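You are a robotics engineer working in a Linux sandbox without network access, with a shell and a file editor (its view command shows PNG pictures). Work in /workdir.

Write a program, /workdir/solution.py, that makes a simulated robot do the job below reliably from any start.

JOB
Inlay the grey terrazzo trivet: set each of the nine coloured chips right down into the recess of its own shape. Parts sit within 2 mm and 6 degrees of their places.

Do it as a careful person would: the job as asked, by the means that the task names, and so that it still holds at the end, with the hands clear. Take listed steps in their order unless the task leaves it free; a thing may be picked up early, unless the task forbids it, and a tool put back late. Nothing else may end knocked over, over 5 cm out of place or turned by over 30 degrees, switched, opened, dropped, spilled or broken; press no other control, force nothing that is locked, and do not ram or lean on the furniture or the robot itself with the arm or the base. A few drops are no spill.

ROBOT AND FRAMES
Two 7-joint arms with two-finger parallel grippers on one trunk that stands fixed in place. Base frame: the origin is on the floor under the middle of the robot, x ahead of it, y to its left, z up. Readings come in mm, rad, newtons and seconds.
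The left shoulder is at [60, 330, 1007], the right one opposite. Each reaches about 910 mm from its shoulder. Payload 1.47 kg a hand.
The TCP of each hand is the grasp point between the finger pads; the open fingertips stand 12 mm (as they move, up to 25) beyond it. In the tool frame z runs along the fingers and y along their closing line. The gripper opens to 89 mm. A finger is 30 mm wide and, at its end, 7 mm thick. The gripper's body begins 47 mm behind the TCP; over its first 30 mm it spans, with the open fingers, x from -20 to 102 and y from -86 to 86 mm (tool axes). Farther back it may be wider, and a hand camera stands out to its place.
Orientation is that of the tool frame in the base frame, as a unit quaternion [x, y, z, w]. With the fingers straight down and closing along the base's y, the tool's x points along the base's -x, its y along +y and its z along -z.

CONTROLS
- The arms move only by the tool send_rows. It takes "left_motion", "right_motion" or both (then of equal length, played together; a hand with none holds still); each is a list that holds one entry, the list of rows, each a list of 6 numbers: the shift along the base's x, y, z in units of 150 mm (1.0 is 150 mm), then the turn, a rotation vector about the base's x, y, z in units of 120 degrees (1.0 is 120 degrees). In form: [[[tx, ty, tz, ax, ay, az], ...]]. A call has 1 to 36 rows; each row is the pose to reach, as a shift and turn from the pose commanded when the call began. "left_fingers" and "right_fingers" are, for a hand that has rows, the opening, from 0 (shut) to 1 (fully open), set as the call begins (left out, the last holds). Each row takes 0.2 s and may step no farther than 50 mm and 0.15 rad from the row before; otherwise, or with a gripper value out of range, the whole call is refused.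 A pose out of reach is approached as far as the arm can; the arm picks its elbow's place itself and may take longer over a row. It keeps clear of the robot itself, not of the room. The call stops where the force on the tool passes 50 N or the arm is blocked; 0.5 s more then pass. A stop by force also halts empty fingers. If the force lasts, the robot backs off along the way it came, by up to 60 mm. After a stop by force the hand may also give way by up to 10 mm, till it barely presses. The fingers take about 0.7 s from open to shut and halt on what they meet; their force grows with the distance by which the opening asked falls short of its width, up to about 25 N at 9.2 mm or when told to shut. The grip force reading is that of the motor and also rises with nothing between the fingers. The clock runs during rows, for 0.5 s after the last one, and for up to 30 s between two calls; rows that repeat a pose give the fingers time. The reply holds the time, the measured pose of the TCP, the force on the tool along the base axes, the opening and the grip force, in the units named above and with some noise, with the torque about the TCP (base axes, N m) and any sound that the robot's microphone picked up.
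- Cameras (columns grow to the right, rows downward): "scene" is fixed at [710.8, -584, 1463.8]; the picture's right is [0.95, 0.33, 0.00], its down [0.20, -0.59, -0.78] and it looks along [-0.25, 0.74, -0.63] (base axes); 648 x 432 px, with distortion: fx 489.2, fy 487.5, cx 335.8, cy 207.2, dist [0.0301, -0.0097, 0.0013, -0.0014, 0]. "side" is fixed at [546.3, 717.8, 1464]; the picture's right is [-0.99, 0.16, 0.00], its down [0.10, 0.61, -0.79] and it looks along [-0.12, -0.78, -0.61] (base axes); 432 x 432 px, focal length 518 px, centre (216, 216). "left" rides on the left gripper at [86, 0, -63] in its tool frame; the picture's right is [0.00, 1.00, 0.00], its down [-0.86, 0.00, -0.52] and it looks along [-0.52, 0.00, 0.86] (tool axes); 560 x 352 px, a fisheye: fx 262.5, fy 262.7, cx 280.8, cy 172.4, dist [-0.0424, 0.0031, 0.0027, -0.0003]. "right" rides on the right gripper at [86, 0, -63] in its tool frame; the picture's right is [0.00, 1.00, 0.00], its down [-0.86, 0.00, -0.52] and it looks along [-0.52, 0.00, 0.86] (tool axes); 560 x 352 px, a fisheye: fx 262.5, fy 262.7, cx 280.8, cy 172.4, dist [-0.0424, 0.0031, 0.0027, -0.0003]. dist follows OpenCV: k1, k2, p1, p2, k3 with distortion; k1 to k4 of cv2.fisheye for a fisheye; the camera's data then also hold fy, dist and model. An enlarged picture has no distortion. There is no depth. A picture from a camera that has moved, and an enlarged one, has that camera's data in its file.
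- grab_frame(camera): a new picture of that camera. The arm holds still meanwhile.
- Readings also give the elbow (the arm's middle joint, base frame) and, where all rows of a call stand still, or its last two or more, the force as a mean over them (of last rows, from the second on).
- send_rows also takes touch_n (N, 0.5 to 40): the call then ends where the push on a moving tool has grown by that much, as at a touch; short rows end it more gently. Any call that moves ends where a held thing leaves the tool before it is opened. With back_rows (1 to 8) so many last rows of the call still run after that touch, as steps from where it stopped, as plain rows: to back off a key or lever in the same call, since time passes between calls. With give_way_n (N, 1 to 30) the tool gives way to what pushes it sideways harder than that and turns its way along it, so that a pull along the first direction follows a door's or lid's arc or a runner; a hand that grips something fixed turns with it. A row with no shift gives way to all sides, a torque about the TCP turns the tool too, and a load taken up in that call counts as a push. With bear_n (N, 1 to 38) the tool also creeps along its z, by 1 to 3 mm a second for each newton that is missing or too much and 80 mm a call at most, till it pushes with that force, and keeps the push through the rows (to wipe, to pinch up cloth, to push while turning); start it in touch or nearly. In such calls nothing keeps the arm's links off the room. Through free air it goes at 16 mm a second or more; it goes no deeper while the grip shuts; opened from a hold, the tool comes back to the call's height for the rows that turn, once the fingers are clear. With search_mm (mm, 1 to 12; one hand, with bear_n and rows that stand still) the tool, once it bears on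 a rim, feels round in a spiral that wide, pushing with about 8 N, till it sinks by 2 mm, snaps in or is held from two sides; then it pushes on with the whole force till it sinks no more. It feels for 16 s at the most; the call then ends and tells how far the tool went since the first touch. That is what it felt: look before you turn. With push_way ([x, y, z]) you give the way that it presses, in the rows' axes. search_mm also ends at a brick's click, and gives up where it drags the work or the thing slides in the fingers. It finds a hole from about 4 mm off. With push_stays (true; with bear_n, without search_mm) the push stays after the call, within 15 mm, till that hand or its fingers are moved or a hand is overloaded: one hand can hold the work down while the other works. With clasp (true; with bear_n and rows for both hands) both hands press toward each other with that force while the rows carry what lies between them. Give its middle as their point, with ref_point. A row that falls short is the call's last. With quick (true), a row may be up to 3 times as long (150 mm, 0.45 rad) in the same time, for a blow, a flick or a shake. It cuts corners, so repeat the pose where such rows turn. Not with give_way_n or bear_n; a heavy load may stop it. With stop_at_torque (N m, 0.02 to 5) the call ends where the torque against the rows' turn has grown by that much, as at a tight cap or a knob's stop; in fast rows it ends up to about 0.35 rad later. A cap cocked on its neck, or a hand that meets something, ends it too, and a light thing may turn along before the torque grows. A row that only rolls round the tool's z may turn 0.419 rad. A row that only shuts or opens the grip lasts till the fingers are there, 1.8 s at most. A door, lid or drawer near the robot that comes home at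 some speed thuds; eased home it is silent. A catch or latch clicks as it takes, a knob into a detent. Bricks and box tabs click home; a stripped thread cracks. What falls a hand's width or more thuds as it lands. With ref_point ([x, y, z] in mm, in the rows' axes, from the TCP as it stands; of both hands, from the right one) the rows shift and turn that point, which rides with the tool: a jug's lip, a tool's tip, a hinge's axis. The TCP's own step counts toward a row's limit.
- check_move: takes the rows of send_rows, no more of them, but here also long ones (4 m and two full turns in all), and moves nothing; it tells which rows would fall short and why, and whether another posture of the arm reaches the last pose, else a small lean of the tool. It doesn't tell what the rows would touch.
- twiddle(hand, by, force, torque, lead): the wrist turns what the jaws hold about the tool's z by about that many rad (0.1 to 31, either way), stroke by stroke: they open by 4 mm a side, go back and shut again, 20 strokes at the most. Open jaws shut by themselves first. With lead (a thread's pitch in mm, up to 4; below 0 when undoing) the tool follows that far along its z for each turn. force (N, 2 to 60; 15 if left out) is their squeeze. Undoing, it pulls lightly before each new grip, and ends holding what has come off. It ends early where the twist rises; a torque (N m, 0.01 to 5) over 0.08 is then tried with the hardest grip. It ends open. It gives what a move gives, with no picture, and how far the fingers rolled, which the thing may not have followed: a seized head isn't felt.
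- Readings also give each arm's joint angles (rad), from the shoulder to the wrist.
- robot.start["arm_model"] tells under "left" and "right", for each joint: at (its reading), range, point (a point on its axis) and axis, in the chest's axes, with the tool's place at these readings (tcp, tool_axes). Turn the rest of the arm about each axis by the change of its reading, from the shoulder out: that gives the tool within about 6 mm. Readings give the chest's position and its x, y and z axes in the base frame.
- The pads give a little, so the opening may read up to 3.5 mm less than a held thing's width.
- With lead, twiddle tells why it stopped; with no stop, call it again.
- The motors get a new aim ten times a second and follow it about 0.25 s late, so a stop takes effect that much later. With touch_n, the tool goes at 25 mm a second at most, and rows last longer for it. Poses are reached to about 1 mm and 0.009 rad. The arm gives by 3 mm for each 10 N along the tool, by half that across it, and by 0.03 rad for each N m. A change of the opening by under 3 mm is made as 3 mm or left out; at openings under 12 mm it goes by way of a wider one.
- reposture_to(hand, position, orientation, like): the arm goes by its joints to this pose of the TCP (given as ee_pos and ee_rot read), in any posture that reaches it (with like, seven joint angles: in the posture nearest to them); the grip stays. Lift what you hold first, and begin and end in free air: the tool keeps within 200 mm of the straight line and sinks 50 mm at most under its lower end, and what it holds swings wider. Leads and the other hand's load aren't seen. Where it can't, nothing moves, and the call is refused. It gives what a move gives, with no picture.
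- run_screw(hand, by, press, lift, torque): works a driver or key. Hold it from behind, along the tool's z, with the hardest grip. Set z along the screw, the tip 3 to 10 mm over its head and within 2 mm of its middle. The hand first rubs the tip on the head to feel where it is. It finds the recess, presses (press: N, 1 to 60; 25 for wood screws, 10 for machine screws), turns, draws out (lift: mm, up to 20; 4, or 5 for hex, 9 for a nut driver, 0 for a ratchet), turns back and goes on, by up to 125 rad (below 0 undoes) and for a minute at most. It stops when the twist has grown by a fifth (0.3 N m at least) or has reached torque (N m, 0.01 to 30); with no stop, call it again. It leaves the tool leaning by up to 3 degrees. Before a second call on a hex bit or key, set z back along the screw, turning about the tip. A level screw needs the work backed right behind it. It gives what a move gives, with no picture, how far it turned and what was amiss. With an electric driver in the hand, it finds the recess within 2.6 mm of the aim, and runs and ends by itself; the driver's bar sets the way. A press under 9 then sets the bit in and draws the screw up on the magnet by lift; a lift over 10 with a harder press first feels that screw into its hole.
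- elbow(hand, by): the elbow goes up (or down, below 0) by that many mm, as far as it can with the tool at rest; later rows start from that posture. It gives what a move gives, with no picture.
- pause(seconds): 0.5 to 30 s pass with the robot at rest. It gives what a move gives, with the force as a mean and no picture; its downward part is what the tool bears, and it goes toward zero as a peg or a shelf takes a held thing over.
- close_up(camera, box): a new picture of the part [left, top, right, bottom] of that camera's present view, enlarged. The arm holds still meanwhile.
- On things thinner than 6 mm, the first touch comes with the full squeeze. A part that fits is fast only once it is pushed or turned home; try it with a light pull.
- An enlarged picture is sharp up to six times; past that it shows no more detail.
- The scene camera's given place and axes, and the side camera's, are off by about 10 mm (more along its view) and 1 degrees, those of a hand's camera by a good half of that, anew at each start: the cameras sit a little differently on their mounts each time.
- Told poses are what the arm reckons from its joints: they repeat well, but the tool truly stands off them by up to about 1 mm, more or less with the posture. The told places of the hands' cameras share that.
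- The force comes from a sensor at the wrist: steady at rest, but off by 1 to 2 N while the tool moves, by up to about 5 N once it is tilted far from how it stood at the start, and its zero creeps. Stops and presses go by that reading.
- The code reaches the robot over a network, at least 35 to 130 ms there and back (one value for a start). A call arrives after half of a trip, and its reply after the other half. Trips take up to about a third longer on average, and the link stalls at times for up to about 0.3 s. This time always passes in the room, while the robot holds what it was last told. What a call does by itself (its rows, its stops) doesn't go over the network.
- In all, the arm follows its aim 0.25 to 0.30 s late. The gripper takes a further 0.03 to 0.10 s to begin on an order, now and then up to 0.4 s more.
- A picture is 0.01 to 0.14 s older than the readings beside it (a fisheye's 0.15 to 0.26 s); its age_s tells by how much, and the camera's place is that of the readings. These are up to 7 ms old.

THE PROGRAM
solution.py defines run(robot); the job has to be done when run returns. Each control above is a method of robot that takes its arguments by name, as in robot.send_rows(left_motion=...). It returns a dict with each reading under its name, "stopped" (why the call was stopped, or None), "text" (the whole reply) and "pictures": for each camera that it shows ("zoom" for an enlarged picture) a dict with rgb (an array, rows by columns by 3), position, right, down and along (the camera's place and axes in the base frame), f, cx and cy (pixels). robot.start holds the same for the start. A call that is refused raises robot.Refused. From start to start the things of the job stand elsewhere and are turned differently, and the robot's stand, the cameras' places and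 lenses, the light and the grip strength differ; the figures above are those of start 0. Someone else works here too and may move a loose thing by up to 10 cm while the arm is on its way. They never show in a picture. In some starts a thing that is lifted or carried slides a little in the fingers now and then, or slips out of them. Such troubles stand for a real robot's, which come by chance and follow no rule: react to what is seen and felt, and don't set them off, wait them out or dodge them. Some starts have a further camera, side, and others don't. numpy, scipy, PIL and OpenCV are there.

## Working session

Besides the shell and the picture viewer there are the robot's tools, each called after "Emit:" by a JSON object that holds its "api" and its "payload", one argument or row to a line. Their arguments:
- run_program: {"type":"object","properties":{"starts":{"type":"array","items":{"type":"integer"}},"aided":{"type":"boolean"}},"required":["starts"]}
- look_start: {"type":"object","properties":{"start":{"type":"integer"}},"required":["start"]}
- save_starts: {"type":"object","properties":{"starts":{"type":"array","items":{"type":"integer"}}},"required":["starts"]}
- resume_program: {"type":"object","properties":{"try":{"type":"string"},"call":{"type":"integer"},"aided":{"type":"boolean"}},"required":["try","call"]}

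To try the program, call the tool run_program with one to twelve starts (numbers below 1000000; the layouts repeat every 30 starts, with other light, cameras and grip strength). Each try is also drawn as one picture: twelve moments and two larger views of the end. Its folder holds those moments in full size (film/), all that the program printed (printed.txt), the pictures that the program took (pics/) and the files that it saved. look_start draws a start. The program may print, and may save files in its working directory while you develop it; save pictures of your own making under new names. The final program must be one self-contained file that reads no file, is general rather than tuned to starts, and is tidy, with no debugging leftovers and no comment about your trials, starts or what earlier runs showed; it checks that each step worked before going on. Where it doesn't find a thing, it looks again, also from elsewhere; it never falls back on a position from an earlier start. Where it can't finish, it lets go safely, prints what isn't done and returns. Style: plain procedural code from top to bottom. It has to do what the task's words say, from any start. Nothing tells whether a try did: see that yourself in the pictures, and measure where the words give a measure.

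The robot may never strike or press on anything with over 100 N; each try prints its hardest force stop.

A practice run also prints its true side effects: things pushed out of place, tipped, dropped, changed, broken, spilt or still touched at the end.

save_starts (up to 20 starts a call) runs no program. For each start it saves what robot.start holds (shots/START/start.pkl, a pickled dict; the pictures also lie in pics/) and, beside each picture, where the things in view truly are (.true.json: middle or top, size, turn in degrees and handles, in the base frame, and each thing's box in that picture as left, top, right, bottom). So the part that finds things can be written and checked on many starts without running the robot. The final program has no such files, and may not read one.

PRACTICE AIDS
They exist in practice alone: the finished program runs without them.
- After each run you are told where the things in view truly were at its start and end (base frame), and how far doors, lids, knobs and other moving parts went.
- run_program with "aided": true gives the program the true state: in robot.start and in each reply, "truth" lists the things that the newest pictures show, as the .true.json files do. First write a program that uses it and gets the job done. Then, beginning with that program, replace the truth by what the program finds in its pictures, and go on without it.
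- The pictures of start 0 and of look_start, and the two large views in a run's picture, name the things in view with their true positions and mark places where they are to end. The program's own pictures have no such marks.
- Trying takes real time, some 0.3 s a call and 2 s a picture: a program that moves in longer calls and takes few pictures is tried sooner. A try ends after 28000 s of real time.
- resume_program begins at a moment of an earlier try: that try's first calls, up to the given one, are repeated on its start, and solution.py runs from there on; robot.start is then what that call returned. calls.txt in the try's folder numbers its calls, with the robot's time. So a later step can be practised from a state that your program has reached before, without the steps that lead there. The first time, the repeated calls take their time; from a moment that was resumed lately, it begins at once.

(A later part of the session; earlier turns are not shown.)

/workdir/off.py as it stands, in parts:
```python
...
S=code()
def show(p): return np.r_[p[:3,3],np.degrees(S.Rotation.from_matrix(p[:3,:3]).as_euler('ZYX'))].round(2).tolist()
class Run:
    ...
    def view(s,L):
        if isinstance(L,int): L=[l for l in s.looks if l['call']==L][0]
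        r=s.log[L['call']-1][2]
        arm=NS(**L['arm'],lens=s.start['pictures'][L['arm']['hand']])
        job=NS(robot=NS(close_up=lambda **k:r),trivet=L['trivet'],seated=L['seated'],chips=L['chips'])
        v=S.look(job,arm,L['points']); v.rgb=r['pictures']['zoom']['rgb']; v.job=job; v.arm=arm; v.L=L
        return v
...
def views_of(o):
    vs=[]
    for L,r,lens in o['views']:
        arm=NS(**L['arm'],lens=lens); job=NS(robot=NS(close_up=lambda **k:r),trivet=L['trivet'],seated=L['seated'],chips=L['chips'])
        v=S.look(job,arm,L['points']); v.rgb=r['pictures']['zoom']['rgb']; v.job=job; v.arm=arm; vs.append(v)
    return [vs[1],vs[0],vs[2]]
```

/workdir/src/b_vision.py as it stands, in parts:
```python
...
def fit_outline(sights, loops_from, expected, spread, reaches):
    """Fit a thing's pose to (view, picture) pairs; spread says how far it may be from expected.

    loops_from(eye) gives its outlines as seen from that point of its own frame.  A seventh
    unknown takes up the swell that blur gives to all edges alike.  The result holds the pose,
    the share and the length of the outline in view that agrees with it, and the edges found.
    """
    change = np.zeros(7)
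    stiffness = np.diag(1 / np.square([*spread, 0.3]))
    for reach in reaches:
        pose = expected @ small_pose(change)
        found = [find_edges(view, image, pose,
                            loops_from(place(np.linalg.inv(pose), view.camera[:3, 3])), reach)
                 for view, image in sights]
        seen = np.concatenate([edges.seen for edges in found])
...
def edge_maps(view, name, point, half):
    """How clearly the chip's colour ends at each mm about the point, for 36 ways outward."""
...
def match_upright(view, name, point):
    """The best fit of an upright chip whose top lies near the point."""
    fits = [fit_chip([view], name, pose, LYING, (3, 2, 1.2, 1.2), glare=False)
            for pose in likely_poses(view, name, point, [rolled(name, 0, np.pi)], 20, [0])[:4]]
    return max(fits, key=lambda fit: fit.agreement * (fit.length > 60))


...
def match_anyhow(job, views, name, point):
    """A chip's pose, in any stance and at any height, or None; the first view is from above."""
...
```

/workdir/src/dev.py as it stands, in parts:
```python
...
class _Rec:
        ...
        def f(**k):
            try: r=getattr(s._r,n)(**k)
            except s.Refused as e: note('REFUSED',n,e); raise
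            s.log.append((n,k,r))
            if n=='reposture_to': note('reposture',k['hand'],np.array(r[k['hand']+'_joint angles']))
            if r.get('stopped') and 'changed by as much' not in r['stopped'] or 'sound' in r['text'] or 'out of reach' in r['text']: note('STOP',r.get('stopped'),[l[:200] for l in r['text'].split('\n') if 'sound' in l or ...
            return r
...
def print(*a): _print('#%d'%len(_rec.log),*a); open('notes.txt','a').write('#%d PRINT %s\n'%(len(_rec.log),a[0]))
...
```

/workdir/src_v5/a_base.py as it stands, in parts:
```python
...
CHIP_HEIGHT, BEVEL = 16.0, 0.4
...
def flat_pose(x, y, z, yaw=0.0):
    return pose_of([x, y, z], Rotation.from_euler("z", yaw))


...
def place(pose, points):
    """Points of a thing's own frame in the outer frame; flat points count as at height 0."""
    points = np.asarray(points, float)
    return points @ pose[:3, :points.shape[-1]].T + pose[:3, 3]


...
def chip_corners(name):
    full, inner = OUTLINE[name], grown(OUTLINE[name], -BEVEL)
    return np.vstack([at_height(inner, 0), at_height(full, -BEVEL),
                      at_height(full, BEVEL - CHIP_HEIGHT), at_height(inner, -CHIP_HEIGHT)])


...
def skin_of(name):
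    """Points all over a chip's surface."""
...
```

Emit:
{"api": "run_program", "payload": {
  "starts": [120,122,123,124,125,127,128,129,132,133,135,139]
}}

```text
start 120: the program ran to its end; ended at 364 s after 198 calls; force stops 0; side effects: none; picture: runs/022_start120/film.png
truly, at the start (base frame, mm): grey terrazzo trivet middle [610.0, 50.0, 857.0], turned -90.0 degrees; red chip middle [559.0, -105.0, 858.0], turned -86.0 degrees; yellow chip middle [595.0, 231.0, 858.0], turned 61.0 degrees; teal chip middle [619.0, 294.0, 858.0], turned -20.0 degrees; purple chip middle [669.0, -181.0, 858.0], turned 106.0 degrees; orange chip middle [708.0, -101.0, 858.0], turned -103.0 degrees; green chip middle [519.0, 277.0, 858.0], turned 171.0 degrees; blue chip middle [530.0, -186.0, 858.0], turned -140.0 degrees; pink chip middle [684.0, 237.0, 858.0], turned 102.0 degrees; black chip middle [616.0, -114.0, 858.0], turned 109.0 degrees
truly, at the end (base frame, mm): grey terrazzo trivet middle [610.0, 50.0, 857.0], turned -90.0 degrees; red chip middle [674.0, 115.0, 866.0], turned -70.0 degrees; yellow chip middle [674.0, 53.0, 866.0], turned 25.0 degrees; teal chip middle [671.0, -11.0, 866.0], turned -129.0 degrees; purple chip middle [610.0, 110.0, 866.0], turned -25.0 degrees; orange chip middle [610.0, 49.0, 866.0], turned -105.0 degrees; green chip middle [611.0, -12.0, 866.0], turned -40.0 degrees; blue chip middle [551.0, 111.0, 866.0], turned 70.0 degrees; pink chip middle [552.0, 54.0, 866.0], turned 110.0 degrees; black chip middle [548.0, -11.0, 866.0], turned 10.0 degrees
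truly, parts that move: spray bottle trigger turns from 0 (shut) to 20 (open) degrees: -0 at the start, -0 to -0 on the way, -0 at the end
#198 All nine chips are set in.
calls 198 cpu 16 wall 731 clock 364.3

start 122: the program ran to its end; ended at 526 s after 276 calls; force stops 0; side effects: none; picture: runs/022_start122/film.png
truly, at the start (base frame, mm): grey terrazzo trivet middle [614.0, -53.0, 857.0], turned -91.0 degrees; red chip middle [533.0, -199.0, 858.0], turned -23.0 degrees; yellow chip middle [634.0, 117.0, 858.0], turned 140.0 degrees; teal chip middle [592.0, 198.0, 858.0], turned 90.0 degrees; purple chip middle [629.0, -327.0, 858.0], turned 51.0 degrees; orange chip middle [717.0, -270.0, 858.0], turned 60.0 degrees; green chip middle [544.0, 140.0, 858.0], turned -100.0 degrees; blue chip middle [535.0, -309.0, 858.0], turned -161.0 degrees; pink chip middle [669.0, 211.0, 858.0], turned 178.0 degrees; black chip middle [643.0, -217.0, 858.0], turned -78.0 degrees
truly, at the end (base frame, mm): grey terrazzo trivet middle [614.0, -53.0, 857.0], turned -91.0 degrees; red chip middle [679.0, 11.0, 866.0], turned -70.0 degrees; yellow chip middle [678.0, -52.0, 866.0], turned 24.0 degrees; teal chip middle [674.0, -115.0, 866.0], turned 49.0 degrees; purple chip middle [615.0, 7.0, 866.0], turned -26.0 degrees; orange chip middle [614.0, -55.0, 866.0], turned -106.0 degrees; green chip middle [613.0, -115.0, 866.0], turned -40.0 degrees; blue chip middle [556.0, 8.0, 866.0], turned 69.0 degrees; pink chip middle [555.0, -48.0, 866.0], turned 109.0 degrees; black chip middle [551.0, -113.0, 866.0], turned 9.0 degrees
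truly, parts that move: spray bottle trigger turns from 0 (shut) to 20 (open) degrees: -0 at the start, -0 to -0 on the way, -0 at the end
#133 Looking again: the orange chip slipped out of the fingers.
#156 Looking again: the orange chip is not where it was.
#276 All nine chips are set in.
calls 276 cpu 32 wall 899 clock 525.6

start 123: the program ran to its end; ended at 421 s after 227 calls; force stops 0; side effects: none; picture: runs/022_start123/film.png
truly, at the start (base frame, mm): grey terrazzo trivet middle [613.0, 16.0, 857.0], turned -93.0 degrees; red chip middle [528.0, -129.0, 858.0], turned -118.0 degrees; yellow chip middle [620.0, 169.0, 858.0], turned 138.0 degrees; teal chip middle [517.0, 262.0, 858.0], turned 95.0 degrees; purple chip middle [600.0, -269.0, 858.0], turned -72.0 degrees; orange chip middle [704.0, -161.0, 858.0], turned -93.0 degrees; green chip middle [545.0, 165.0, 858.0], turned -150.0 degrees; blue chip middle [515.0, -215.0, 858.0], turned 134.0 degrees; pink chip middle [577.0, 259.0, 858.0], turned 129.0 degrees; black chip middle [633.0, -168.0, 858.0], turned 91.0 degrees
truly, at the end (base frame, mm): grey terrazzo trivet middle [613.0, 16.0, 857.0], turned -93.0 degrees; red chip middle [681.0, 78.0, 866.0], turned -73.0 degrees; yellow chip middle [677.0, 15.0, 866.0], turned 22.0 degrees; teal chip middle [672.0, -47.0, 866.0], turned 47.0 degrees; purple chip middle [616.0, 76.0, 866.0], turned -28.0 degrees; orange chip middle [614.0, 14.0, 866.0], turned -107.0 degrees; green chip middle [610.0, -45.0, 866.0], turned -43.0 degrees; blue chip middle [557.0, 81.0, 866.0], turned 67.0 degrees; pink chip middle [555.0, 24.0, 866.0], turned 107.0 degrees; black chip middle [548.0, -41.0, 866.0], turned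 7.0 degrees
truly, parts that move: spray bottle trigger turns from 0 (shut) to 20 (open) degrees: -0 at the start, -0 to -0 on the way, -0 at the end
#44 Looking again: the black chip is not where it was.
#227 All nine chips are set in.
calls 227 cpu 27 wall 764 clock 421.4

start 124: the program ran to its end; ended at 392 s after 214 calls; force stops 0; side effects: none; picture: runs/022_start124/film.png
truly, at the start (base frame, mm): grey terrazzo trivet middle [600.0, -64.0, 857.0], turned -97.0 degrees; red chip middle [519.0, -214.0, 858.0], turned -155.0 degrees; yellow chip middle [565.0, 99.0, 858.0], turned -64.0 degrees; teal chip middle [535.0, 235.0, 858.0], turned -27.0 degrees; purple chip middle [617.0, -313.0, 858.0], turned 51.0 degrees; orange chip middle [716.0, -249.0, 858.0], turned -52.0 degrees; green chip middle [498.0, 151.0, 858.0], turned -1.0 degrees; blue chip middle [529.0, -299.0, 858.0], turned -66.0 degrees; pink chip middle [627.0, 143.0, 858.0], turned 95.0 degrees; black chip middle [612.0, -219.0, 858.0], turned -104.0 degrees
truly, at the end (base frame, mm): grey terrazzo trivet middle [600.0, -64.0, 857.0], turned -97.0 degrees; red chip middle [671.0, -6.0, 866.0], turned -77.0 degrees; yellow chip middle [664.0, -69.0, 866.0], turned 19.0 degrees; teal chip middle [654.0, -131.0, 866.0], turned -136.0 degrees; purple chip middle [606.0, -5.0, 866.0], turned -31.0 degrees; orange chip middle [600.0, -66.0, 866.0], turned -111.0 degrees; green chip middle [593.0, -125.0, 866.0], turned -47.0 degrees; blue chip middle [548.0, 3.0, 866.0], turned 63.0 degrees; pink chip middle [542.0, -54.0, 866.0], turned 103.0 degrees; black chip middle [531.0, -117.0, 866.0], turned 3.0 degrees
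truly, parts that move: spray bottle trigger turns from 0 (shut) to 20 (open) degrees: -0 at the start, -0 to -0 on the way, -0 at the end
#214 All nine chips are set in.
calls 214 cpu 17 wall 723 clock 391.5

start 125: the program ran to its end; ended at 383 s after 210 calls; force stops 0; side effects: none; picture: runs/022_start125/film.png
truly, at the start (base frame, mm): grey terrazzo trivet middle [640.0, 35.0, 857.0], turned -88.0 degrees; red chip middle [594.0, -116.0, 858.0], turned -7.0 degrees; yellow chip middle [683.0, 200.0, 858.0], turned -176.0 degrees; teal chip middle [621.0, 302.0, 858.0], turned -69.0 degrees; purple chip middle [688.0, -199.0, 858.0], turned 89.0 degrees; orange chip middle [774.0, -148.0, 858.0], turned -78.0 degrees; green chip middle [624.0, 187.0, 858.0], turned -90.0 degrees; blue chip middle [631.0, -203.0, 858.0], turned -98.0 degrees; pink chip middle [733.0, 284.0, 858.0], turned -131.0 degrees; black chip middle [687.0, -107.0, 858.0], turned 89.0 degrees
truly, at the end (base frame, mm): grey terrazzo trivet middle [640.0, 35.0, 857.0], turned -88.0 degrees; red chip middle [702.0, 102.0, 866.0], turned -68.0 degrees; yellow chip middle [704.0, 39.0, 866.0], turned 27.0 degrees; teal chip middle [703.0, -24.0, 866.0], turned -127.0 degrees; purple chip middle [638.0, 95.0, 866.0], turned -23.0 degrees; orange chip middle [640.0, 33.0, 866.0], turned -103.0 degrees; green chip middle [642.0, -26.0, 866.0], turned -37.0 degrees; blue chip middle [580.0, 94.0, 866.0], turned 71.0 degrees; pink chip middle [582.0, 37.0, 866.0], turned 112.0 degrees; black chip middle [580.0, -28.0, 866.0], turned 11.0 degrees
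#185 TAMP yellow 0.3 8.0
#210 All nine chips are set in.
calls 210 cpu 16 wall 732 clock 383.4

start 127: the program ran to its end; ended at 599 s after 306 calls; force stops 0; side effects: none; picture: runs/022_start127/film.png
truly, at the start (base frame, mm): grey terrazzo trivet middle [615.0, 65.0, 857.0], turned -90.0 degrees; red chip middle [513.0, -104.0, 858.0], turned 101.0 degrees; yellow chip middle [644.0, 219.0, 858.0], turned -64.0 degrees; teal chip middle [504.0, 298.0, 858.0], turned -104.0 degrees; purple chip middle [591.0, -199.0, 858.0], turned 11.0 degrees; orange chip middle [698.0, -144.0, 858.0], turned -23.0 degrees; green chip middle [528.0, 212.0, 858.0], turned -146.0 degrees; blue chip middle [525.0, -186.0, 858.0], turned -49.0 degrees; pink chip middle [604.0, 288.0, 858.0], turned -66.0 degrees; black chip middle [582.0, -70.0, 858.0], turned 90.0 degrees
truly, at the end (base frame, mm): grey terrazzo trivet middle [615.0, 65.0, 857.0], turned -90.0 degrees; red chip middle [679.0, 131.0, 866.0], turned -69.0 degrees; yellow chip middle [679.0, 68.0, 866.0], turned 26.0 degrees; teal chip middle [677.0, 4.0, 866.0], turned -129.0 degrees; purple chip middle [614.0, 125.0, 866.0], turned -25.0 degrees; orange chip middle [615.0, 63.0, 866.0], turned -105.0 degrees; green chip middle [616.0, 4.0, 866.0], turned -39.0 degrees; blue chip middle [556.0, 126.0, 866.0], turned 71.0 degrees; pink chip middle [557.0, 69.0, 866.0], turned 110.0 degrees; black chip middle [554.0, 3.0, 866.0], turned 11.0 degrees
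truly, parts that move: stirrer power key slides from 0 (shut) to 2 (open) mm: -0 at the start, -0 to -0 on the way, -0 at the end
#86 Looking again: the blue chip slipped out of the fingers.
#116 Looking again: the orange chip slipped out of the fingers.
#172 Looking again: the purple chip slipped out of the fingers.
#207 TAMP purple -0.35 0.0
#306 All nine chips are set in.
calls 306 cpu 38 wall 1027 clock 599.4

start 128: the program ran to its end; ended at 398 s after 217 calls; force stops 0; side effects: none; picture: runs/022_start128/film.png
truly, at the start (base frame, mm): grey terrazzo trivet middle [664.0, 104.0, 857.0], turned -91.0 degrees; red chip middle [595.0, -37.0, 858.0], turned 3.0 degrees; yellow chip middle [727.0, 280.0, 858.0], turned -126.0 degrees; teal chip middle [630.0, 387.0, 858.0], turned -126.0 degrees; purple chip middle [722.0, -119.0, 858.0], turned -92.0 degrees; orange chip middle [757.0, -46.0, 858.0], turned 136.0 degrees; green chip middle [557.0, 246.0, 858.0], turned 9.0 degrees; blue chip middle [591.0, -97.0, 858.0], turned 127.0 degrees; pink chip middle [630.0, 276.0, 858.0], turned 0.0 degrees; black chip middle [674.0, -49.0, 858.0], turned 86.0 degrees
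truly, at the end (base frame, mm): grey terrazzo trivet middle [665.0, 104.0, 857.0], turned -91.0 degrees; red chip middle [730.0, 168.0, 866.0], turned -72.0 degrees; yellow chip middle [729.0, 105.0, 866.0], turned 24.0 degrees; teal chip middle [724.0, 42.0, 866.0], turned -131.0 degrees; purple chip middle [666.0, 163.0, 866.0], turned -26.0 degrees; orange chip middle [665.0, 102.0, 866.0], turned -106.0 degrees; green chip middle [664.0, 43.0, 866.0], turned -41.0 degrees; blue chip middle [607.0, 166.0, 866.0], turned 69.0 degrees; pink chip middle [605.0, 110.0, 866.0], turned 109.0 degrees; black chip middle [601.0, 45.0, 866.0], turned 8.0 degrees
truly, parts that move: spray bottle trigger turns from 0 (shut) to 20 (open) degrees: -0 at the start, -0 to -0 on the way, -0 at the end
#217 All nine chips are set in.
calls 217 cpu 16 wall 742 clock 398.4

start 129: the program ran to its end; ended at 403 s after 223 calls; force stops 0; side effects: none; picture: runs/022_start129/film.png
truly, at the start (base frame, mm): grey terrazzo trivet middle [606.0, 13.0, 857.0], turned -91.0 degrees; red chip middle [575.0, -144.0, 858.0], turned 36.0 degrees; yellow chip middle [613.0, 172.0, 858.0], turned 177.0 degrees; teal chip middle [643.0, 284.0, 858.0], turned 7.0 degrees; purple chip middle [616.0, -233.0, 858.0], turned -166.0 degrees; orange chip middle [717.0, -169.0, 858.0], turned -170.0 degrees; green chip middle [519.0, 178.0, 858.0], turned -1.0 degrees; blue chip middle [520.0, -212.0, 858.0], turned 158.0 degrees; pink chip middle [703.0, 220.0, 858.0], turned -179.0 degrees; black chip middle [651.0, -122.0, 858.0], turned 167.0 degrees
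truly, at the end (base frame, mm): grey terrazzo trivet middle [607.0, 13.0, 857.0], turned -91.0 degrees; red chip middle [671.0, 78.0, 866.0], turned -70.0 degrees; yellow chip middle [671.0, 15.0, 866.0], turned 25.0 degrees; teal chip middle [667.0, -48.0, 866.0], turned -130.0 degrees; purple chip middle [607.0, 73.0, 866.0], turned -26.0 degrees; orange chip middle [607.0, 12.0, 866.0], turned -106.0 degrees; green chip middle [606.0, -49.0, 866.0], turned -40.0 degrees; blue chip middle [549.0, 75.0, 866.0], turned 69.0 degrees; pink chip middle [548.0, 18.0, 866.0], turned 110.0 degrees; black chip middle [544.0, -46.0, 866.0], turned 9.0 degrees
truly, parts that move: spray bottle trigger turns from 0 (shut) to 20 (open) degrees: -0 at the start, -0 to -0 on the way, -0 at the end
#223 All nine chips are set in.
calls 223 cpu 21 wall 757 clock 402.9

start 132: the program ran to its end; ended at 516 s after 280 calls; force stops 0; side effects: none; picture: runs/022_start132/film.png
truly, at the start (base frame, mm): grey terrazzo trivet middle [654.0, -5.0, 857.0], turned -91.0 degrees; red chip middle [611.0, -139.0, 858.0], turned 11.0 degrees; yellow chip middle [726.0, 157.0, 858.0], turned -60.0 degrees; teal chip middle [672.0, 282.0, 858.0], turned 84.0 degrees; purple chip middle [712.0, -272.0, 858.0], turned -24.0 degrees; orange chip middle [751.0, -152.0, 858.0], turned 19.0 degrees; green chip middle [573.0, 187.0, 858.0], turned -77.0 degrees; blue chip middle [618.0, -220.0, 858.0], turned 174.0 degrees; pink chip middle [659.0, 179.0, 858.0], turned -19.0 degrees; black chip middle [678.0, -142.0, 858.0], turned -145.0 degrees
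truly, at the end (base frame, mm): grey terrazzo trivet middle [655.0, -5.0, 857.0], turned -91.0 degrees; red chip middle [719.0, 59.0, 866.0], turned -71.0 degrees; yellow chip middle [719.0, -4.0, 866.0], turned 23.0 degrees; teal chip middle [715.0, -67.0, 866.0], turned 49.0 degrees; purple chip middle [656.0, 55.0, 866.0], turned -27.0 degrees; orange chip middle [655.0, -7.0, 866.0], turned -107.0 degrees; green chip middle [653.0, -66.0, 866.0], turned -41.0 degrees; blue chip middle [597.0, 58.0, 866.0], turned 69.0 degrees; pink chip middle [596.0, 1.0, 866.0], turned 109.0 degrees; black chip middle [591.0, -64.0, 866.0], turned 8.0 degrees
truly, parts that move: spray bottle trigger turns from 0 (shut) to 20 (open) degrees: -0 at the start, -0 to -0 on the way, -0 at the end
#46 Looking again: the pink chip slipped out of the fingers.
#154 Looking again: the blue chip is not where it was.
#280 All nine chips are set in.
calls 280 cpu 31 wall 937 clock 516.4

start 133: the program ran to its end; ended at 377 s after 199 calls; force stops 0; side effects: none; picture: runs/022_start133/film.png
truly, at the start (base frame, mm): grey terrazzo trivet middle [593.0, -40.0, 857.0], turned -91.0 degrees; red chip middle [503.0, -216.0, 858.0], turned -151.0 degrees; yellow chip middle [606.0, 111.0, 858.0], turned -168.0 degrees; teal chip middle [603.0, 209.0, 858.0], turned -78.0 degrees; purple chip middle [715.0, -309.0, 858.0], turned 37.0 degrees; orange chip middle [708.0, -188.0, 858.0], turned -59.0 degrees; green chip middle [513.0, 110.0, 858.0], turned 170.0 degrees; blue chip middle [603.0, -287.0, 858.0], turned -38.0 degrees; pink chip middle [686.0, 160.0, 858.0], turned -170.0 degrees; black chip middle [612.0, -198.0, 858.0], turned 143.0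 degrees
truly, at the end (base frame, mm): grey terrazzo trivet middle [593.0, -40.0, 857.0], turned -91.0 degrees; red chip middle [657.0, 24.0, 866.0], turned -72.0 degrees; yellow chip middle [656.0, -39.0, 866.0], turned 23.0 degrees; teal chip middle [652.0, -102.0, 866.0], turned -131.0 degrees; purple chip middle [594.0, 20.0, 866.0], turned -26.0 degrees; orange chip middle [593.0, -42.0, 866.0], turned -106.0 degrees; green chip middle [592.0, -100.0, 866.0], turned -41.0 degrees; blue chip middle [535.0, 24.0, 866.0], turned 69.0 degrees; pink chip middle [534.0, -34.0, 866.0], turned 108.0 degrees; black chip middle [529.0, -98.0, 866.0], turned 8.0 degrees
truly, parts that move: spray bottle trigger turns from 0 (shut) to 20 (open) degrees: -0 at the start, -0 to -0 on the way, -0 at the end
#199 All nine chips are set in.
calls 199 cpu 15 wall 716 clock 377.0

start 135: the program ran to its end; ended at 381 s after 211 calls; force stops 0; side effects: none; picture: runs/022_start135/film.png
truly, at the start (base frame, mm): grey terrazzo trivet middle [642.0, 11.0, 857.0], turned -87.0 degrees; red chip middle [612.0, -134.0, 858.0], turned 31.0 degrees; yellow chip middle [706.0, 158.0, 858.0], turned -159.0 degrees; teal chip middle [638.0, 259.0, 858.0], turned -18.0 degrees; purple chip middle [744.0, -236.0, 858.0], turned 172.0 degrees; orange chip middle [769.0, -172.0, 858.0], turned -85.0 degrees; green chip middle [605.0, 193.0, 858.0], turned 102.0 degrees; blue chip middle [675.0, -241.0, 858.0], turned 176.0 degrees; pink chip middle [701.0, 284.0, 858.0], turned -87.0 degrees; black chip middle [673.0, -159.0, 858.0], turned 74.0 degrees
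truly, at the end (base frame, mm): grey terrazzo trivet middle [642.0, 11.0, 857.0], turned -87.0 degrees; red chip middle [702.0, 80.0, 866.0], turned -67.0 degrees; yellow chip middle [705.0, 16.0, 866.0], turned 28.0 degrees; teal chip middle [706.0, -46.0, 866.0], turned -127.0 degrees; purple chip middle [639.0, 71.0, 866.0], turned -22.0 degrees; orange chip middle [642.0, 9.0, 866.0], turned -102.0 degrees; green chip middle [645.0, -50.0, 866.0], turned -37.0 degrees; blue chip middle [580.0, 69.0, 866.0], turned 73.0 degrees; pink chip middle [583.0, 12.0, 866.0], turned 113.0 degrees; black chip middle [582.0, -53.0, 866.0], turned 13.0 degrees
truly, parts that move: spray bottle trigger turns from 0 (shut) to 20 (open) degrees: -0 at the start, -0 to -0 on the way, -0 at the end
#211 All nine chips are set in.
calls 211 cpu 20 wall 713 clock 381.0

start 139: the program ran to its end; ended at 453 s after 254 calls; force stops 0; side effects: none; picture: runs/022_start139/film.png
truly, at the start (base frame, mm): grey terrazzo trivet middle [641.0, -57.0, 857.0], turned -93.0 degrees; red chip middle [571.0, -204.0, 858.0], turned -138.0 degrees; yellow chip middle [648.0, 145.0, 858.0], turned -100.0 degrees; teal chip middle [572.0, 210.0, 858.0], turned -171.0 degrees; purple chip middle [706.0, -290.0, 858.0], turned 10.0 degrees; orange chip middle [725.0, -213.0, 858.0], turned -86.0 degrees; green chip middle [577.0, 135.0, 858.0], turned 65.0 degrees; blue chip middle [633.0, -302.0, 858.0], turned -12.0 degrees; pink chip middle [649.0, 211.0, 858.0], turned 28.0 degrees; black chip middle [775.0, -189.0, 858.0], turned 77.0 degrees
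truly, at the end (base frame, mm): grey terrazzo trivet middle [641.0, -57.0, 857.0], turned -93.0 degrees; red chip middle [708.0, 5.0, 866.0], turned -74.0 degrees; yellow chip middle [704.0, -58.0, 866.0], turned 22.0 degrees; teal chip middle [698.0, -121.0, 866.0], turned -134.0 degrees; purple chip middle [644.0, 3.0, 866.0], turned -28.0 degrees; orange chip middle [641.0, -59.0, 866.0], turned -108.0 degrees; green chip middle [637.0, -118.0, 866.0], turned -43.0 degrees; blue chip middle [586.0, 8.0, 866.0], turned 67.0 degrees; pink chip middle [582.0, -49.0, 866.0], turned 107.0 degrees; black chip middle [575.0, -114.0, 866.0], turned 6.0 degrees
truly, parts that move: spray bottle trigger turns from 0 (shut) to 20 (open) degrees: -0 at the start, -0 to -0 on the way, -0 at the end
#105 Looking again: the green chip slipped out of the fingers.
#160 TAMP green 0.12 0.0
#254 All nine chips are set in.
calls 254 cpu 25 wall 854 clock 452.5
```

```bash
cd /workdir && for x in "122 orange 150 190" "123 black 20 80" "132 blue 100 190"; do set -- $x; echo "== $x"; awk -F'[# ]' -v a=$3 -v b=$4 '$2>=a && $2<=b' runs/022_start$1/notes.txt | grep "$2\|hover" | cut -c1-150 | head -14; done
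```

```text
== 122 orange 150 190
#153   anyhow orange 0.94
#153 STUDY orange [701.82, -223.32, 865.7] [705.2, -235.59, 866.22, 32.38, -0.08, 0.34] 0 0.35 0.41 1.0 0
#153 orange right in 0.0 [-57.62, -0.0] [613.69, -54.92, 873.7, -105.85, 0.0, 0.0]
#156  hover [2.88, 0.14, -0.0, 1.77, -0.0, 0.0] 0.0 0.0
#156 PRINT Looking again: the orange chip is not where it was.
#175   anyhow orange 0
#175 STUDY orange [705.18, -235.54, 865.7] [0.0, 0.0, 0.0, 0.0, 0.0, 0.0] 0 0 0 0.0 0
#182   anyhow orange 0.95
#182 STUDY orange [609.82, -232.32, 865.7] [615.76, -226.45, 866.18, 18.46, -0.66, -0.79] 0 1.03 0.05 1.0 0
#182 orange right in 0.0 [108.46, -0.0] [613.69, -54.92, 873.7, -105.85, 0.0, 0.0]
#184  hover [-0.04, 0.07, 0.01, 0.09, -0.01, -0.02] 1.0 176.0
== 123 black 20 80
#22 search black [632.79, -168.93, 866.3, 91.65, 0.0, -0.0] 0.98
#42 black right in 0.0 [-88.35, -0.0] [549.05, -40.89, 874.3, 7.0, 0.0, 0.0]
#44  hover [-1.14, 0.32, -0.0, -4.77, -0.0, 0.0] 0.0 0.0
#44 PRINT Looking again: the black chip is not where it was.
#63   anyhow black 0
#63 STUDY black [632.79, -168.93, 866.3] [0.0, 0.0, 0.0, 0.0, 0.0, 0.0] 0 0 0 0.0 0
#70   anyhow black 0.86
#70 STUDY black [658.52, -256.73, 866.3] [656.63, -250.99, 866.16, 90.95, -0.17, -0.73] 0 0.75 -0.34 1.0 0
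#73  hover [-1.08, -1.17, 0.0, -0.06, 0.01, -0.01] 1.0 168.0
== 132 blue 100 190
#103  hover [0.08, 0.63, -0.0, 0.01, 0.0, -0.01] 1.0 166.0
#119  hover [-0.5, 0.6, -0.0, -0.0, 0.0, 0.0] 0.98 162.0
#136  hover [0.27, -0.79, 0.0, -0.85, 0.0, 0.0] 1.0 160.0
#152 blue right in 0.0 [174.71, -0.0] [595.62, 57.01, 874.09, 68.84, 0.0, 0.0]
#154  hover [-0.51, -0.61, 0.0, 1.77, 0.0, -0.0] 0.0 0.0
#154 PRINT Looking again: the blue chip is not where it was.
#173   anyhow blue 0
#173 STUDY blue [617.48, -220.41, 866.09] [0.0, 0.0, 0.0, 0.0, 0.0, 0.0] 0 0 0 0.0 0
#180   anyhow blue 0.93
#180 STUDY blue [707.57, -214.47, 866.09] [698.32, -210.37, 866.13, 175.06, 0.37, -0.16] 0 0.4 -0.13 1.0 0
#182  hover [0.41, -0.13, -0.0, 0.79, -0.0, -0.0] 1.0 168.0
```

View /workdir/runs/022_start127/film.png

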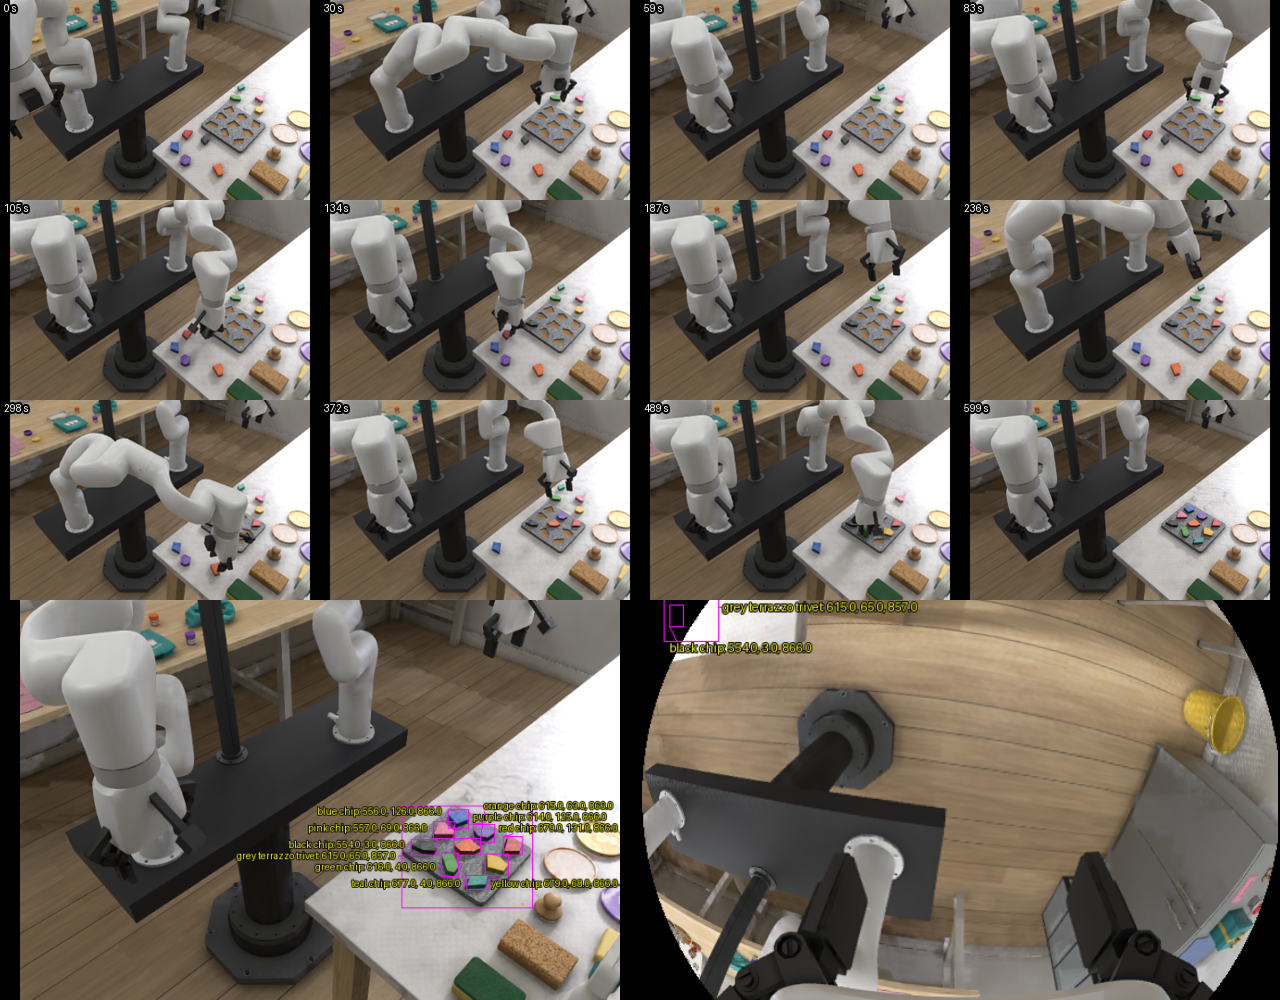

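```bash
cd /workdir && ./final.sh && grep -n "note(\|swell\|pickle\|open(\|truth\|CHAOS\|start [0-9]" solution.py; sed -n '1,22p' solution.py; awk '/^# -+ the chips/,/^# -+ choosing grips/' solution.py
```

```text
unused top: []
undefined: set() lines 1649
603:    unknown takes up the swell that blur gives to all edges alike.  The result holds the pose,
"""Inlay the terrazzo trivet: set each of the nine chips down into its own recess.

The hand cameras are calibrated on the trivet.  Chips and recesses are measured by fitting
their outlines to enlarged pictures.  Each chip is gripped, measured again in the fingers,
lowered into its recess by feel, and checked.  A chip that no single grip can bring to its
recess is first set down on a free spot of the table; one that has tumbled is righted there.
After any mishap, and at the end, the trivet and all chips are looked at anew.
Lengths are in mm, angles in rad, and a pose is a 4 x 4 matrix.
"""
from contextlib import suppress
from functools import cache
from itertools import islice, product
from math import atan2, cos, hypot, sin
from operator import itemgetter
from types import SimpleNamespace

import cv2
import numpy as np
from numpy.lib.stride_tricks import sliding_window_view
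from scipy.optimize import least_squares
from scipy.spatial.transform import Rotation

# ---------------------------------------------------------------- the chips

LYING = [10, 10, 0.1, 0.002, 0.002, 0.3]   # how freely a chip is fitted whose height is known
FREE = [10, 10, 10, 0.4, 0.4, 0.4]
NUDGED = [1, 1, 1, 0.03, 0.03, 0.03]
STRIP = np.array([-135, 230])              # the bench before and behind the trivet's middle


def silhouette(corners, eye):
    rays = corners - eye
    along = -eye / np.linalg.norm(eye)
    flat = rays @ np.linalg.svd(along[None])[2][1:].T / (rays @ along)[:, None]
    return corners[cv2.convexHull(np.float32(1000 * flat), returnPoints=False).ravel()]


def fit_chip(views, name, expected, spread, reaches=(4, 2, 1.2, 1.2), frame=None, glare=True):
    """Fit a chip's pose; the spread counts in the given frame, or else along the base's axes.

    Where glare may wash the colour out, steps in brightness count as its edges too, and
    its top face may be all that shows in one view.
    """
    frame = flat_pose(*place(expected, CENTRE)) if frame is None else frame
    inner = np.linalg.inv(frame) @ expected
    corners = place(inner, chip_corners(name))
    sights = []
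    for view in views:
        image = unlikeness(view, name)
        if glare:
            image = np.dstack([image - 0.85 * view.light * (name == "black"), view.light])
        sights.append((view, image))
    fit = fit_outline(sights, lambda eye: [silhouette(corners, eye)], frame, spread, reaches)
    if glare and len(views) == 1 and fit.agreement < 0.7:
        top = fit_outline(sights, lambda _: [corners[:len(OUTLINE[name])]], frame, spread, reaches)
        fit = top if top.agreement > fit.agreement + 0.15 else fit
    fit.pose = fit.pose @ inner
    return fit


def fit_lying(view, name, pose):
    """Fit a chip that should lie at about this pose; a poor fit is begun anew from all round."""
    fits = [fit_chip([view], name, pose, LYING)]
    if fits[0].agreement < 0.9:
        for way in np.arange(8) * np.pi / 4:
            shifted = flat_pose(1.5 * cos(way), 1.5 * sin(way), 0) @ pose
            fits.append(fit_chip([view], name, shifted, LYING, (1.5, 1, 1)))
    return max(fits, key=lambda fit: fit.agreement)


def likely_spots(view, name, middle, half):
    """The few points about the middle, with scores, where a patch of this chip's colour lies."""
    pitch = 2.0
    flat = from_above(view, unlikeness(view, name), flat_pose(*middle), half, pitch)
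    shown = np.float32(from_above(view, view.hidden, flat_pose(*middle), half, pitch, 1) == 0)
    ys, xs = np.mgrid[-20:21, -20:21] * pitch
    radius, eighth = np.hypot(xs, ys), np.floor(np.arctan2(ys, xs) * 4 / np.pi) % 8
    means, shares = [], []
    for part in [radius < 11] + [(abs(radius - 33) < 4) & (eighth == i) for i in range(8)]:
        kernel = np.float32(part) / part.sum()
        shares.append(cv2.filter2D(shown, -1, kernel))
        means.append(cv2.filter2D(flat * shown, -1, kernel) / np.maximum(shares[-1], 1e-3))
    around = np.array(shares[1:])
    contrast = (np.clip(means[1:] - means[0], -0.6, 0.6) * around).sum(0)
    contrast *= (shares[0] > 0.7) / np.maximum(around.sum(0), 6)
    contrast += 0.05 * (np.mean(means[1:], axis=0) - means[0]) * (contrast > 0.2)
    spots = []
    for _ in range(4):
        _, score, _, spot = cv2.minMaxLoc(contrast)
        if score < 0.25:
            break
        spots.append((score, middle + np.r_[(np.array(spot) - len(flat) // 2) * pitch, 0]))
        cv2.circle(contrast, spot, 14, 0, -1)
    return spots


def edge_maps(view, name, point, half):
    """How clearly the chip's colour ends at each mm about the point, for 36 ways outward."""
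    pitch, plane = 0.5, flat_pose(*point)
    flat = from_above(view, unlikeness(view, name), plane, half, pitch)
    shown = cv2.dilate(from_above(view, view.hidden, plane, half, pitch, 1), np.ones((7, 7))) == 0
    ys, xs = np.mgrid[-16:17, -16:17] * pitch
    rises = []
    for way in np.radians(np.arange(0, 180, 10)):
        out, along = xs * cos(way) + ys * sin(way), ys * cos(way) - xs * sin(way)
        kernel = out * np.exp(-0.5 * ((out / 0.5) ** 2 + (along / 3.5) ** 2))
        rises.append(cv2.filter2D(flat, -1, 2 * kernel / abs(kernel).sum()) * shown)
    rises = np.vstack([rises, np.negative(rises)])
    maps = np.tanh(rises / 0.2) * (rises / (rises.max(0) + 1e-3)) ** 2
    maps = np.maximum(maps, -0.6 * maps * (name == "black"))   # a shadow may be darker still
    disc = cv2.getStructuringElement(cv2.MORPH_ELLIPSE, (7, 7))
    return np.array([cv2.dilate(layer, disc)[::2, ::2] for layer in maps])


def likely_poses(view, name, point, stances, window, lifts):
    """Poses near the point, best first, at which the chip's outline lies on edges of its colour."""
    size = 42
    maps = sliding_window_view(edge_maps(view, name, point, size + window),
                               (2 * window + 1,) * 2, (1, 2))
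    eye, peaks = view.camera[:3, 3] - point, []

    def match(pose, lift):
        corners = place(pose, chip_corners(name)) + eye * lift / eye[2]
        rim = silhouette(corners, eye)
        rim = (rim + (eye - rim) * rim[:, 2:] / (rim[:, 2:] - eye[2]))[:, :2]
        sides = np.roll(rim, -1, 0) - rim
        run = np.r_[0, np.cumsum(np.linalg.norm(sides, axis=1))]
        at = np.interp(np.arange(48) * run[-1] / 48, run, np.arange(len(run)))
        side = at.astype(int)
        x, y = np.round(rim[side] + (at - side)[:, None] * sides[side] + size).astype(int).T
        outward = sides[side, ::-1] * [1, -1]
        outward *= np.sign((outward * (rim[side] - rim.mean(0))).sum(1))[:, None]
        ways = np.round(np.degrees(np.arctan2(outward[:, 1], outward[:, 0])) / 10).astype(int)
        _, score, _, spot = cv2.minMaxLoc(maps[ways, y, x].mean(0))
        return score, flat_pose(*point + np.r_[np.array(spot) - window, 0]) @ pose

    for stance in stances:
        trials = [max((match(flat_pose(0, 0, -CHIP_HEIGHT, yaw) @ stance, lift) for lift in lifts),
                      key=itemgetter(0)) for yaw in np.radians(np.arange(0, 360, 6))]
        peaks += [trial for i, trial in enumerate(trials)
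                  if trial[0] >= max(trials[i - 1][0], trials[(i + 1) % len(trials)][0])]
    return [pose for _, pose in sorted(peaks, key=itemgetter(0), reverse=True)]


def match_upright(view, name, point):
    """The best fit of an upright chip whose top lies near the point."""
    fits = [fit_chip([view], name, pose, LYING, (3, 2, 1.2, 1.2), glare=False)
            for pose in likely_poses(view, name, point, [rolled(name, 0, np.pi)], 20, [0])[:4]]
    return max(fits, key=lambda fit: fit.agreement * (fit.length > 60))


def is_possible(job, name, pose):
    """Tells whether a chip could lie so, without being sunk in the table or the trivet."""
    skin = place(np.linalg.inv(job.trivet) @ pose, skin_of(name))
    over_trivet = abs(skin[:, :2]).max(1) < TRIVET_HALF - 4
    return (skin[:, 2] > -np.where(over_trivet, RECESS_DEPTH, TRIVET_HEIGHT) - 3).all()


def match_anyhow(job, views, name, point):
    """A chip's pose, in any stance and at any height, or None; the first view is from above."""
    stances = [rolled(name, 0, 0), rolled(name, 0, np.pi)]
    stances += [rolled(name, side, angle) for side in range(len(OUTLINE[name]))
                for angle in np.radians([45, 90, 135])]
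    fits, glare = [], name == "black"
    for pose in likely_poses(views[0], name, point, stances, 32, [0, 14])[:12]:
        ray = views[0].camera[:3, 3] - place(pose, CENTRE)
        fits += [fit_chip(views, name, flat_pose(*(ray * lift / ray[2])) @ pose, FREE,
                          (4, 2.5, 1.8, 1.2, 1.2), glare=glare) for lift in (0, 7, 14, 23)]
    fits = [fit for fit in fits if fit.length > 150 and is_possible(job, name, fit.pose)]
    best = max((fit.agreement for fit in fits), default=0)

    # A chip may differ from its mirror image by less than the views differ from each other.
    def closeness(pose):
        return sum(fit_chip([view], name, pose, NUDGED, (1.5, 1.2, 1.2), glare=glare).closeness
                   for view in views)

    poses = [fit.pose for fit in fits if best > 0.55 and fit.agreement > best - 0.15]
    return max(poses, key=closeness, default=None)


def is_near(name, pose, seat, shift, turn):
    """Tells whether a chip lies about at its seat, seen from above."""
    offset = np.linalg.inv(seat) @ pose
    twists = [offset] + [offset @ flat_pose(0, 0, 0, np.pi)] * (name in HALF_TURN_FITS)
    return (hypot(*offset[:2, 3]) < shift and offset[2, 3] < RECESS_DEPTH + 3
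            and min(np.linalg.norm(change_of(twist)[3:]) for twist in twists) < turn)


def looks_seated(view, name, seat):
    fit = fit_lying(view, name, seat)
    return fit.agreement > 0.55 and is_near(name, fit.pose, seat, 2.0, 0.06)


def looks_empty(job, view, name):
    """Tells whether a recess shows its cork floor."""
    floor = skin_of(name) * [0.6, 0.6, 0]
    pixels = project(view, place(job.trivet @ recess_pose(name, -CORK_DEPTH), floor))
    return (sample(unlikeness(view, "cork"), pixels, 1) < 0.4).mean() > 0.45


def mark_seated(job, name):
    job.chips[name] = seat_pose(job, name)
    job.seated.add(name)


def forget(job, name):
    job.last_seen[name] = place(job.chips.pop(name), CENTRE)
    job.seated.discard(name)


def study(job, name, point):
    """Measure a chip near the point from three sides, however it lies; tells if it is there."""
    arm = nearer_arm(job, point)
    point = np.r_[point[:2], table_height(job) + CHIP_HEIGHT]
    before, above, after = [look_from(job, arm, point + [0, 0, 5], 200, 55, turn, lean)
                            for turn, lean in ((100, -8), (180, 31), (260, -8))]
    views = [note_heights(job, view, name) for view in (above, before, after)]
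    found = match_anyhow(job, views, name, point)
    if found is None:
        return False
    _, tilt, level = lie_of(name, found)
    # Only the trivet has steps low enough to hold a chip at a slight tilt.
    pose = level if tilt < np.radians(10 if beside_trivet(job, found[:3, 3]) else 4) else found
    for support in (table_height(job), job.trivet[2, 3]):
        if -4 < lowest(name, pose) - support < 2.5 and pose is level:
            pose = resting(name, pose, [*place(pose, CENTRE)[:2], support])
    job.chips[name] = pose
    return True


def is_taken(job, point):
    return any(apart(place(pose, CENTRE), point) < 15 for pose in job.chips.values())


def beside_trivet(job, point, margin=15):
    return abs(place(np.linalg.inv(job.trivet), point)[:2]).max() > TRIVET_HALF + margin


def survey(job, middle, distance, half):
    """Look down for the missing chips; take those that plainly lie ready, return other leads."""
    arm = nearer_arm(job, middle)
    middle = np.r_[middle[:2], table_height(job) + CHIP_HEIGHT]
    view = look_from(job, arm, middle, distance, half)
    leads = [(score, name, spot) for name in OUTLINE if name not in job.chips
             for score, spot in likely_spots(view, name, middle, half + 20)
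             if job.strip[0] < spot[0] < job.strip[1]]
    finds = [(match_upright(view, name, spot), name) for _, name, spot in leads
             if name not in job.doubted and beside_trivet(job, spot)]
    for fit, name in sorted(finds, key=lambda find: -find[0].agreement):
        point = fit.pose[:3, 3]
        if name in job.chips or is_taken(job, point) or fit.agreement < 0.6 or fit.length < 60:
            continue
        if fit.agreement < 0.9 or fit.length < 110:
            fit = match_upright(look(job, arm, square_about(point, 45)), name, point)
        if fit.agreement > 0.75 and fit.length > 90:
            job.chips[name] = lie_of(name, fit.pose)[2]
    return leads


def places_to_study(job, name, leads):
    """The leads for a chip and the places round where it was last seen, the likeliest first."""
    leads = [(score, spot) for score, of, spot in leads if of == name]
    if name in job.last_seen:
        last = job.last_seen[name]
        leads += [(0.5, last)] + [(0.2, last + [55 * cos(way), 55 * sin(way), 0])
                                  for way in np.arange(6) * np.pi / 3]
        leads = [(score - apart(spot, last) / 250, spot) for score, spot in leads]
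    leads.sort(key=lambda lead: 0.2 * is_taken(job, lead[1]) - lead[0])
    return [spot for _, spot in leads]


def find_chips(job):
    """Find all chips whose place is not known: first near the trivet, then farther out."""
    tried = {name: [] for name in OUTLINE}
    for aside, distance, half, most in ((215, 330, 150, 4), (330, 380, 220, 12)):
        leads = []
        for side in (SIDE[job.hand], 0, -SIDE[job.hand]):
            if len(job.chips) < len(OUTLINE):
                leads += survey(job, job.trivet[:3, 3] + [20, side * aside, 0], distance, half)
        for name in OUTLINE:
            for spot in places_to_study(job, name, leads):
                if (name not in job.chips and len(tried[name]) < most
                        and all(apart(spot, other) > 15 for other in tried[name])):
                    tried[name].append(spot)
                    study(job, name, spot)


# ---------------------------------------------------------------- choosing grips
```

```bash
cd /workdir && cp src/* src_v5/ 2>/dev/null; python3 - <<'EOF'
a=open('src/b_vision.py').read()
old=a[a.index('def likely_poses('):a.index('def match_upright(')]
new='''def rim_of(corners, eye):
    """Points round a chip's outline as the eye sees it at height 0, and their outward angles."""
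    flat = corners + (eye - corners) * corners[:, 2:] / (corners[:, 2:] - eye[2])
    rim = cv2.convexHull(np.float32(flat[:, :2]))[:, 0]
    sides = np.roll(rim, -1, 0) - rim
    run = np.r_[0, np.cumsum(np.linalg.norm(sides, axis=1))]
    at = np.interp(np.linspace(0, run[-1], 48, endpoint=False), run, np.arange(len(run)))
    side = at.astype(int)
    points = rim[side] + (at - side)[:, None] * sides[side]
    return points, np.arctan2(-sides[side, 0], sides[side, 1])


def likely_poses(view, name, point, stances, window, lifts):
    """Poses near the point, best first, at which the chip's outline lies on edges of its colour."""
    size = 42
    maps = sliding_window_view(edge_maps(view, name, point, size + window),
                               (2 * window + 1,) * 2, (1, 2))
    eye, peaks = view.camera[:3, 3] - point, []

    def match(pose, lift):
        points, ways = rim_of(place(pose, chip_corners(name)) + eye * lift / eye[2], eye)
        x, y = np.round(np.clip(points, -size, size) + size).astype(int).T
        scores = maps[np.round(np.degrees(ways) / 10).astype(int), y, x].mean(0)
        _, score, _, spot = cv2.minMaxLoc(scores)
        return score, flat_pose(*point + np.r_[np.array(spot) - window, 0]) @ pose

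    for stance in stances:
        trials = [max((match(flat_pose(0, 0, -CHIP_HEIGHT, yaw) @ stance, lift) for lift in lifts),
                      key=itemgetter(0)) for yaw in np.radians(np.arange(0, 360, 6))]
        peaks += [trial for i, trial in enumerate(trials)
                  if trial[0] >= max(trials[i - 1][0], trials[(i + 1) % len(trials)][0])]
    return [pose for _, pose in sorted(peaks, key=itemgetter(0), reverse=True)]


'''
a=a.replace(old,new)
a=a.replace('''LYING = [10, 10, 0.1, 0.002, 0.002, 0.3]   # how freely a chip is fitted whose height is known
FREE = [10, 10, 10, 0.4, 0.4, 0.4]
NUDGED = [1, 1, 1, 0.03, 0.03, 0.03]
STRIP = np.array([-135, 230])              # the bench before and behind the trivet's middle
''','''# How freely a chip is fitted: its shifts along, and its turns about, x, y and z.
LYING = [10, 10, 0.1, 0.002, 0.002, 0.3]
FREE = [10, 10, 10, 0.4, 0.4, 0.4]
NUDGED = [1, 1, 1, 0.03, 0.03, 0.03]

STRIP = np.array([-135, 230])   # the bench before and behind the trivet's middle
''')
a=a.replace('''    the share and the length of the outline in view that agrees with it, and the edges found.
''','''    the share and the length of the outline in view that agrees with it, a finer measure of
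    how close it lies, and the edges found.
''')
a=a.replace("note_heights","with_heights").replace("def with_heights(job, view, name):\n    \"\"\"Mark how high each ray meets the trivet or another chip; what lies lower is not seen.\"\"\"","def with_heights(job, view, name):\n    \"\"\"Mark how high each ray meets the trivet or another chip; what lies lower is hidden.\"\"\"")
open('src/b_vision.py','w').write(a)
a=open('src/d_work.py').read().replace("note_heights","with_heights"); open('src/d_work.py','w').write(a)
EOF
cat > t28.py <<'EOF'
from off import *
import sys
bad=0;n=0
for fn in sorted(glob.glob('sg/*.pkl'))[int(sys.argv[1])::2]:
    o=pickle.load(open(fn,'rb')); name=o['name']; R=[f for f in o['fits'] if f['len']>150]
    want=max(R,key=lambda f:f['per'][:,1].mean())['pose'] if R and R[0]['ag']>.55 else None
    vs=views_of(pickle.load(open('st'+fn[2:],'rb'))); job=vs[0].job
    got=S.match_anyhow(job,[S.with_heights(job,v,name) for v in vs],name,o['point']); n+=1
    if (want is None)!=(got is None): print(fn,'want',want is not None,R and round(R[0]['ag'],2),flush=True); continue
    if got is None: continue
    d=np.linalg.norm(S.place(want,S.skin_of(name))[:,None]-S.place(got,S.skin_of(name)[::3])[None],axis=2).min(0).max()
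    if d>3 or want[:3,2]@got[:3,2]<.95: print(fn,round(d,1),show(want),show(got),flush=True)
print(n,'done')
EOF
export OMP_NUM_THREADS=1 OPENBLAS_NUM_THREADS=1; time (python3 t28.py 0 > /tmp/a0 2>&1 & python3 t28.py 1 >/tmp/a1 2>&1; wait); cat /tmp/a0 /tmp/a1
```

```text
sg/blue_020_start19_0251.pkl 3.2 [640.9, -296.49, 869.92, -11.51, -85.86, -166.32] [641.84, -296.1, 870.59, -103.57, -88.97, -72.25]
sg/green_012_start2_0292.pkl want False []
sg/yellow_018_start102_0151.pkl want True 0.58
202 done
201 done
real	6m29.336s
user	12m41.906s
sys	0m4.685s
```

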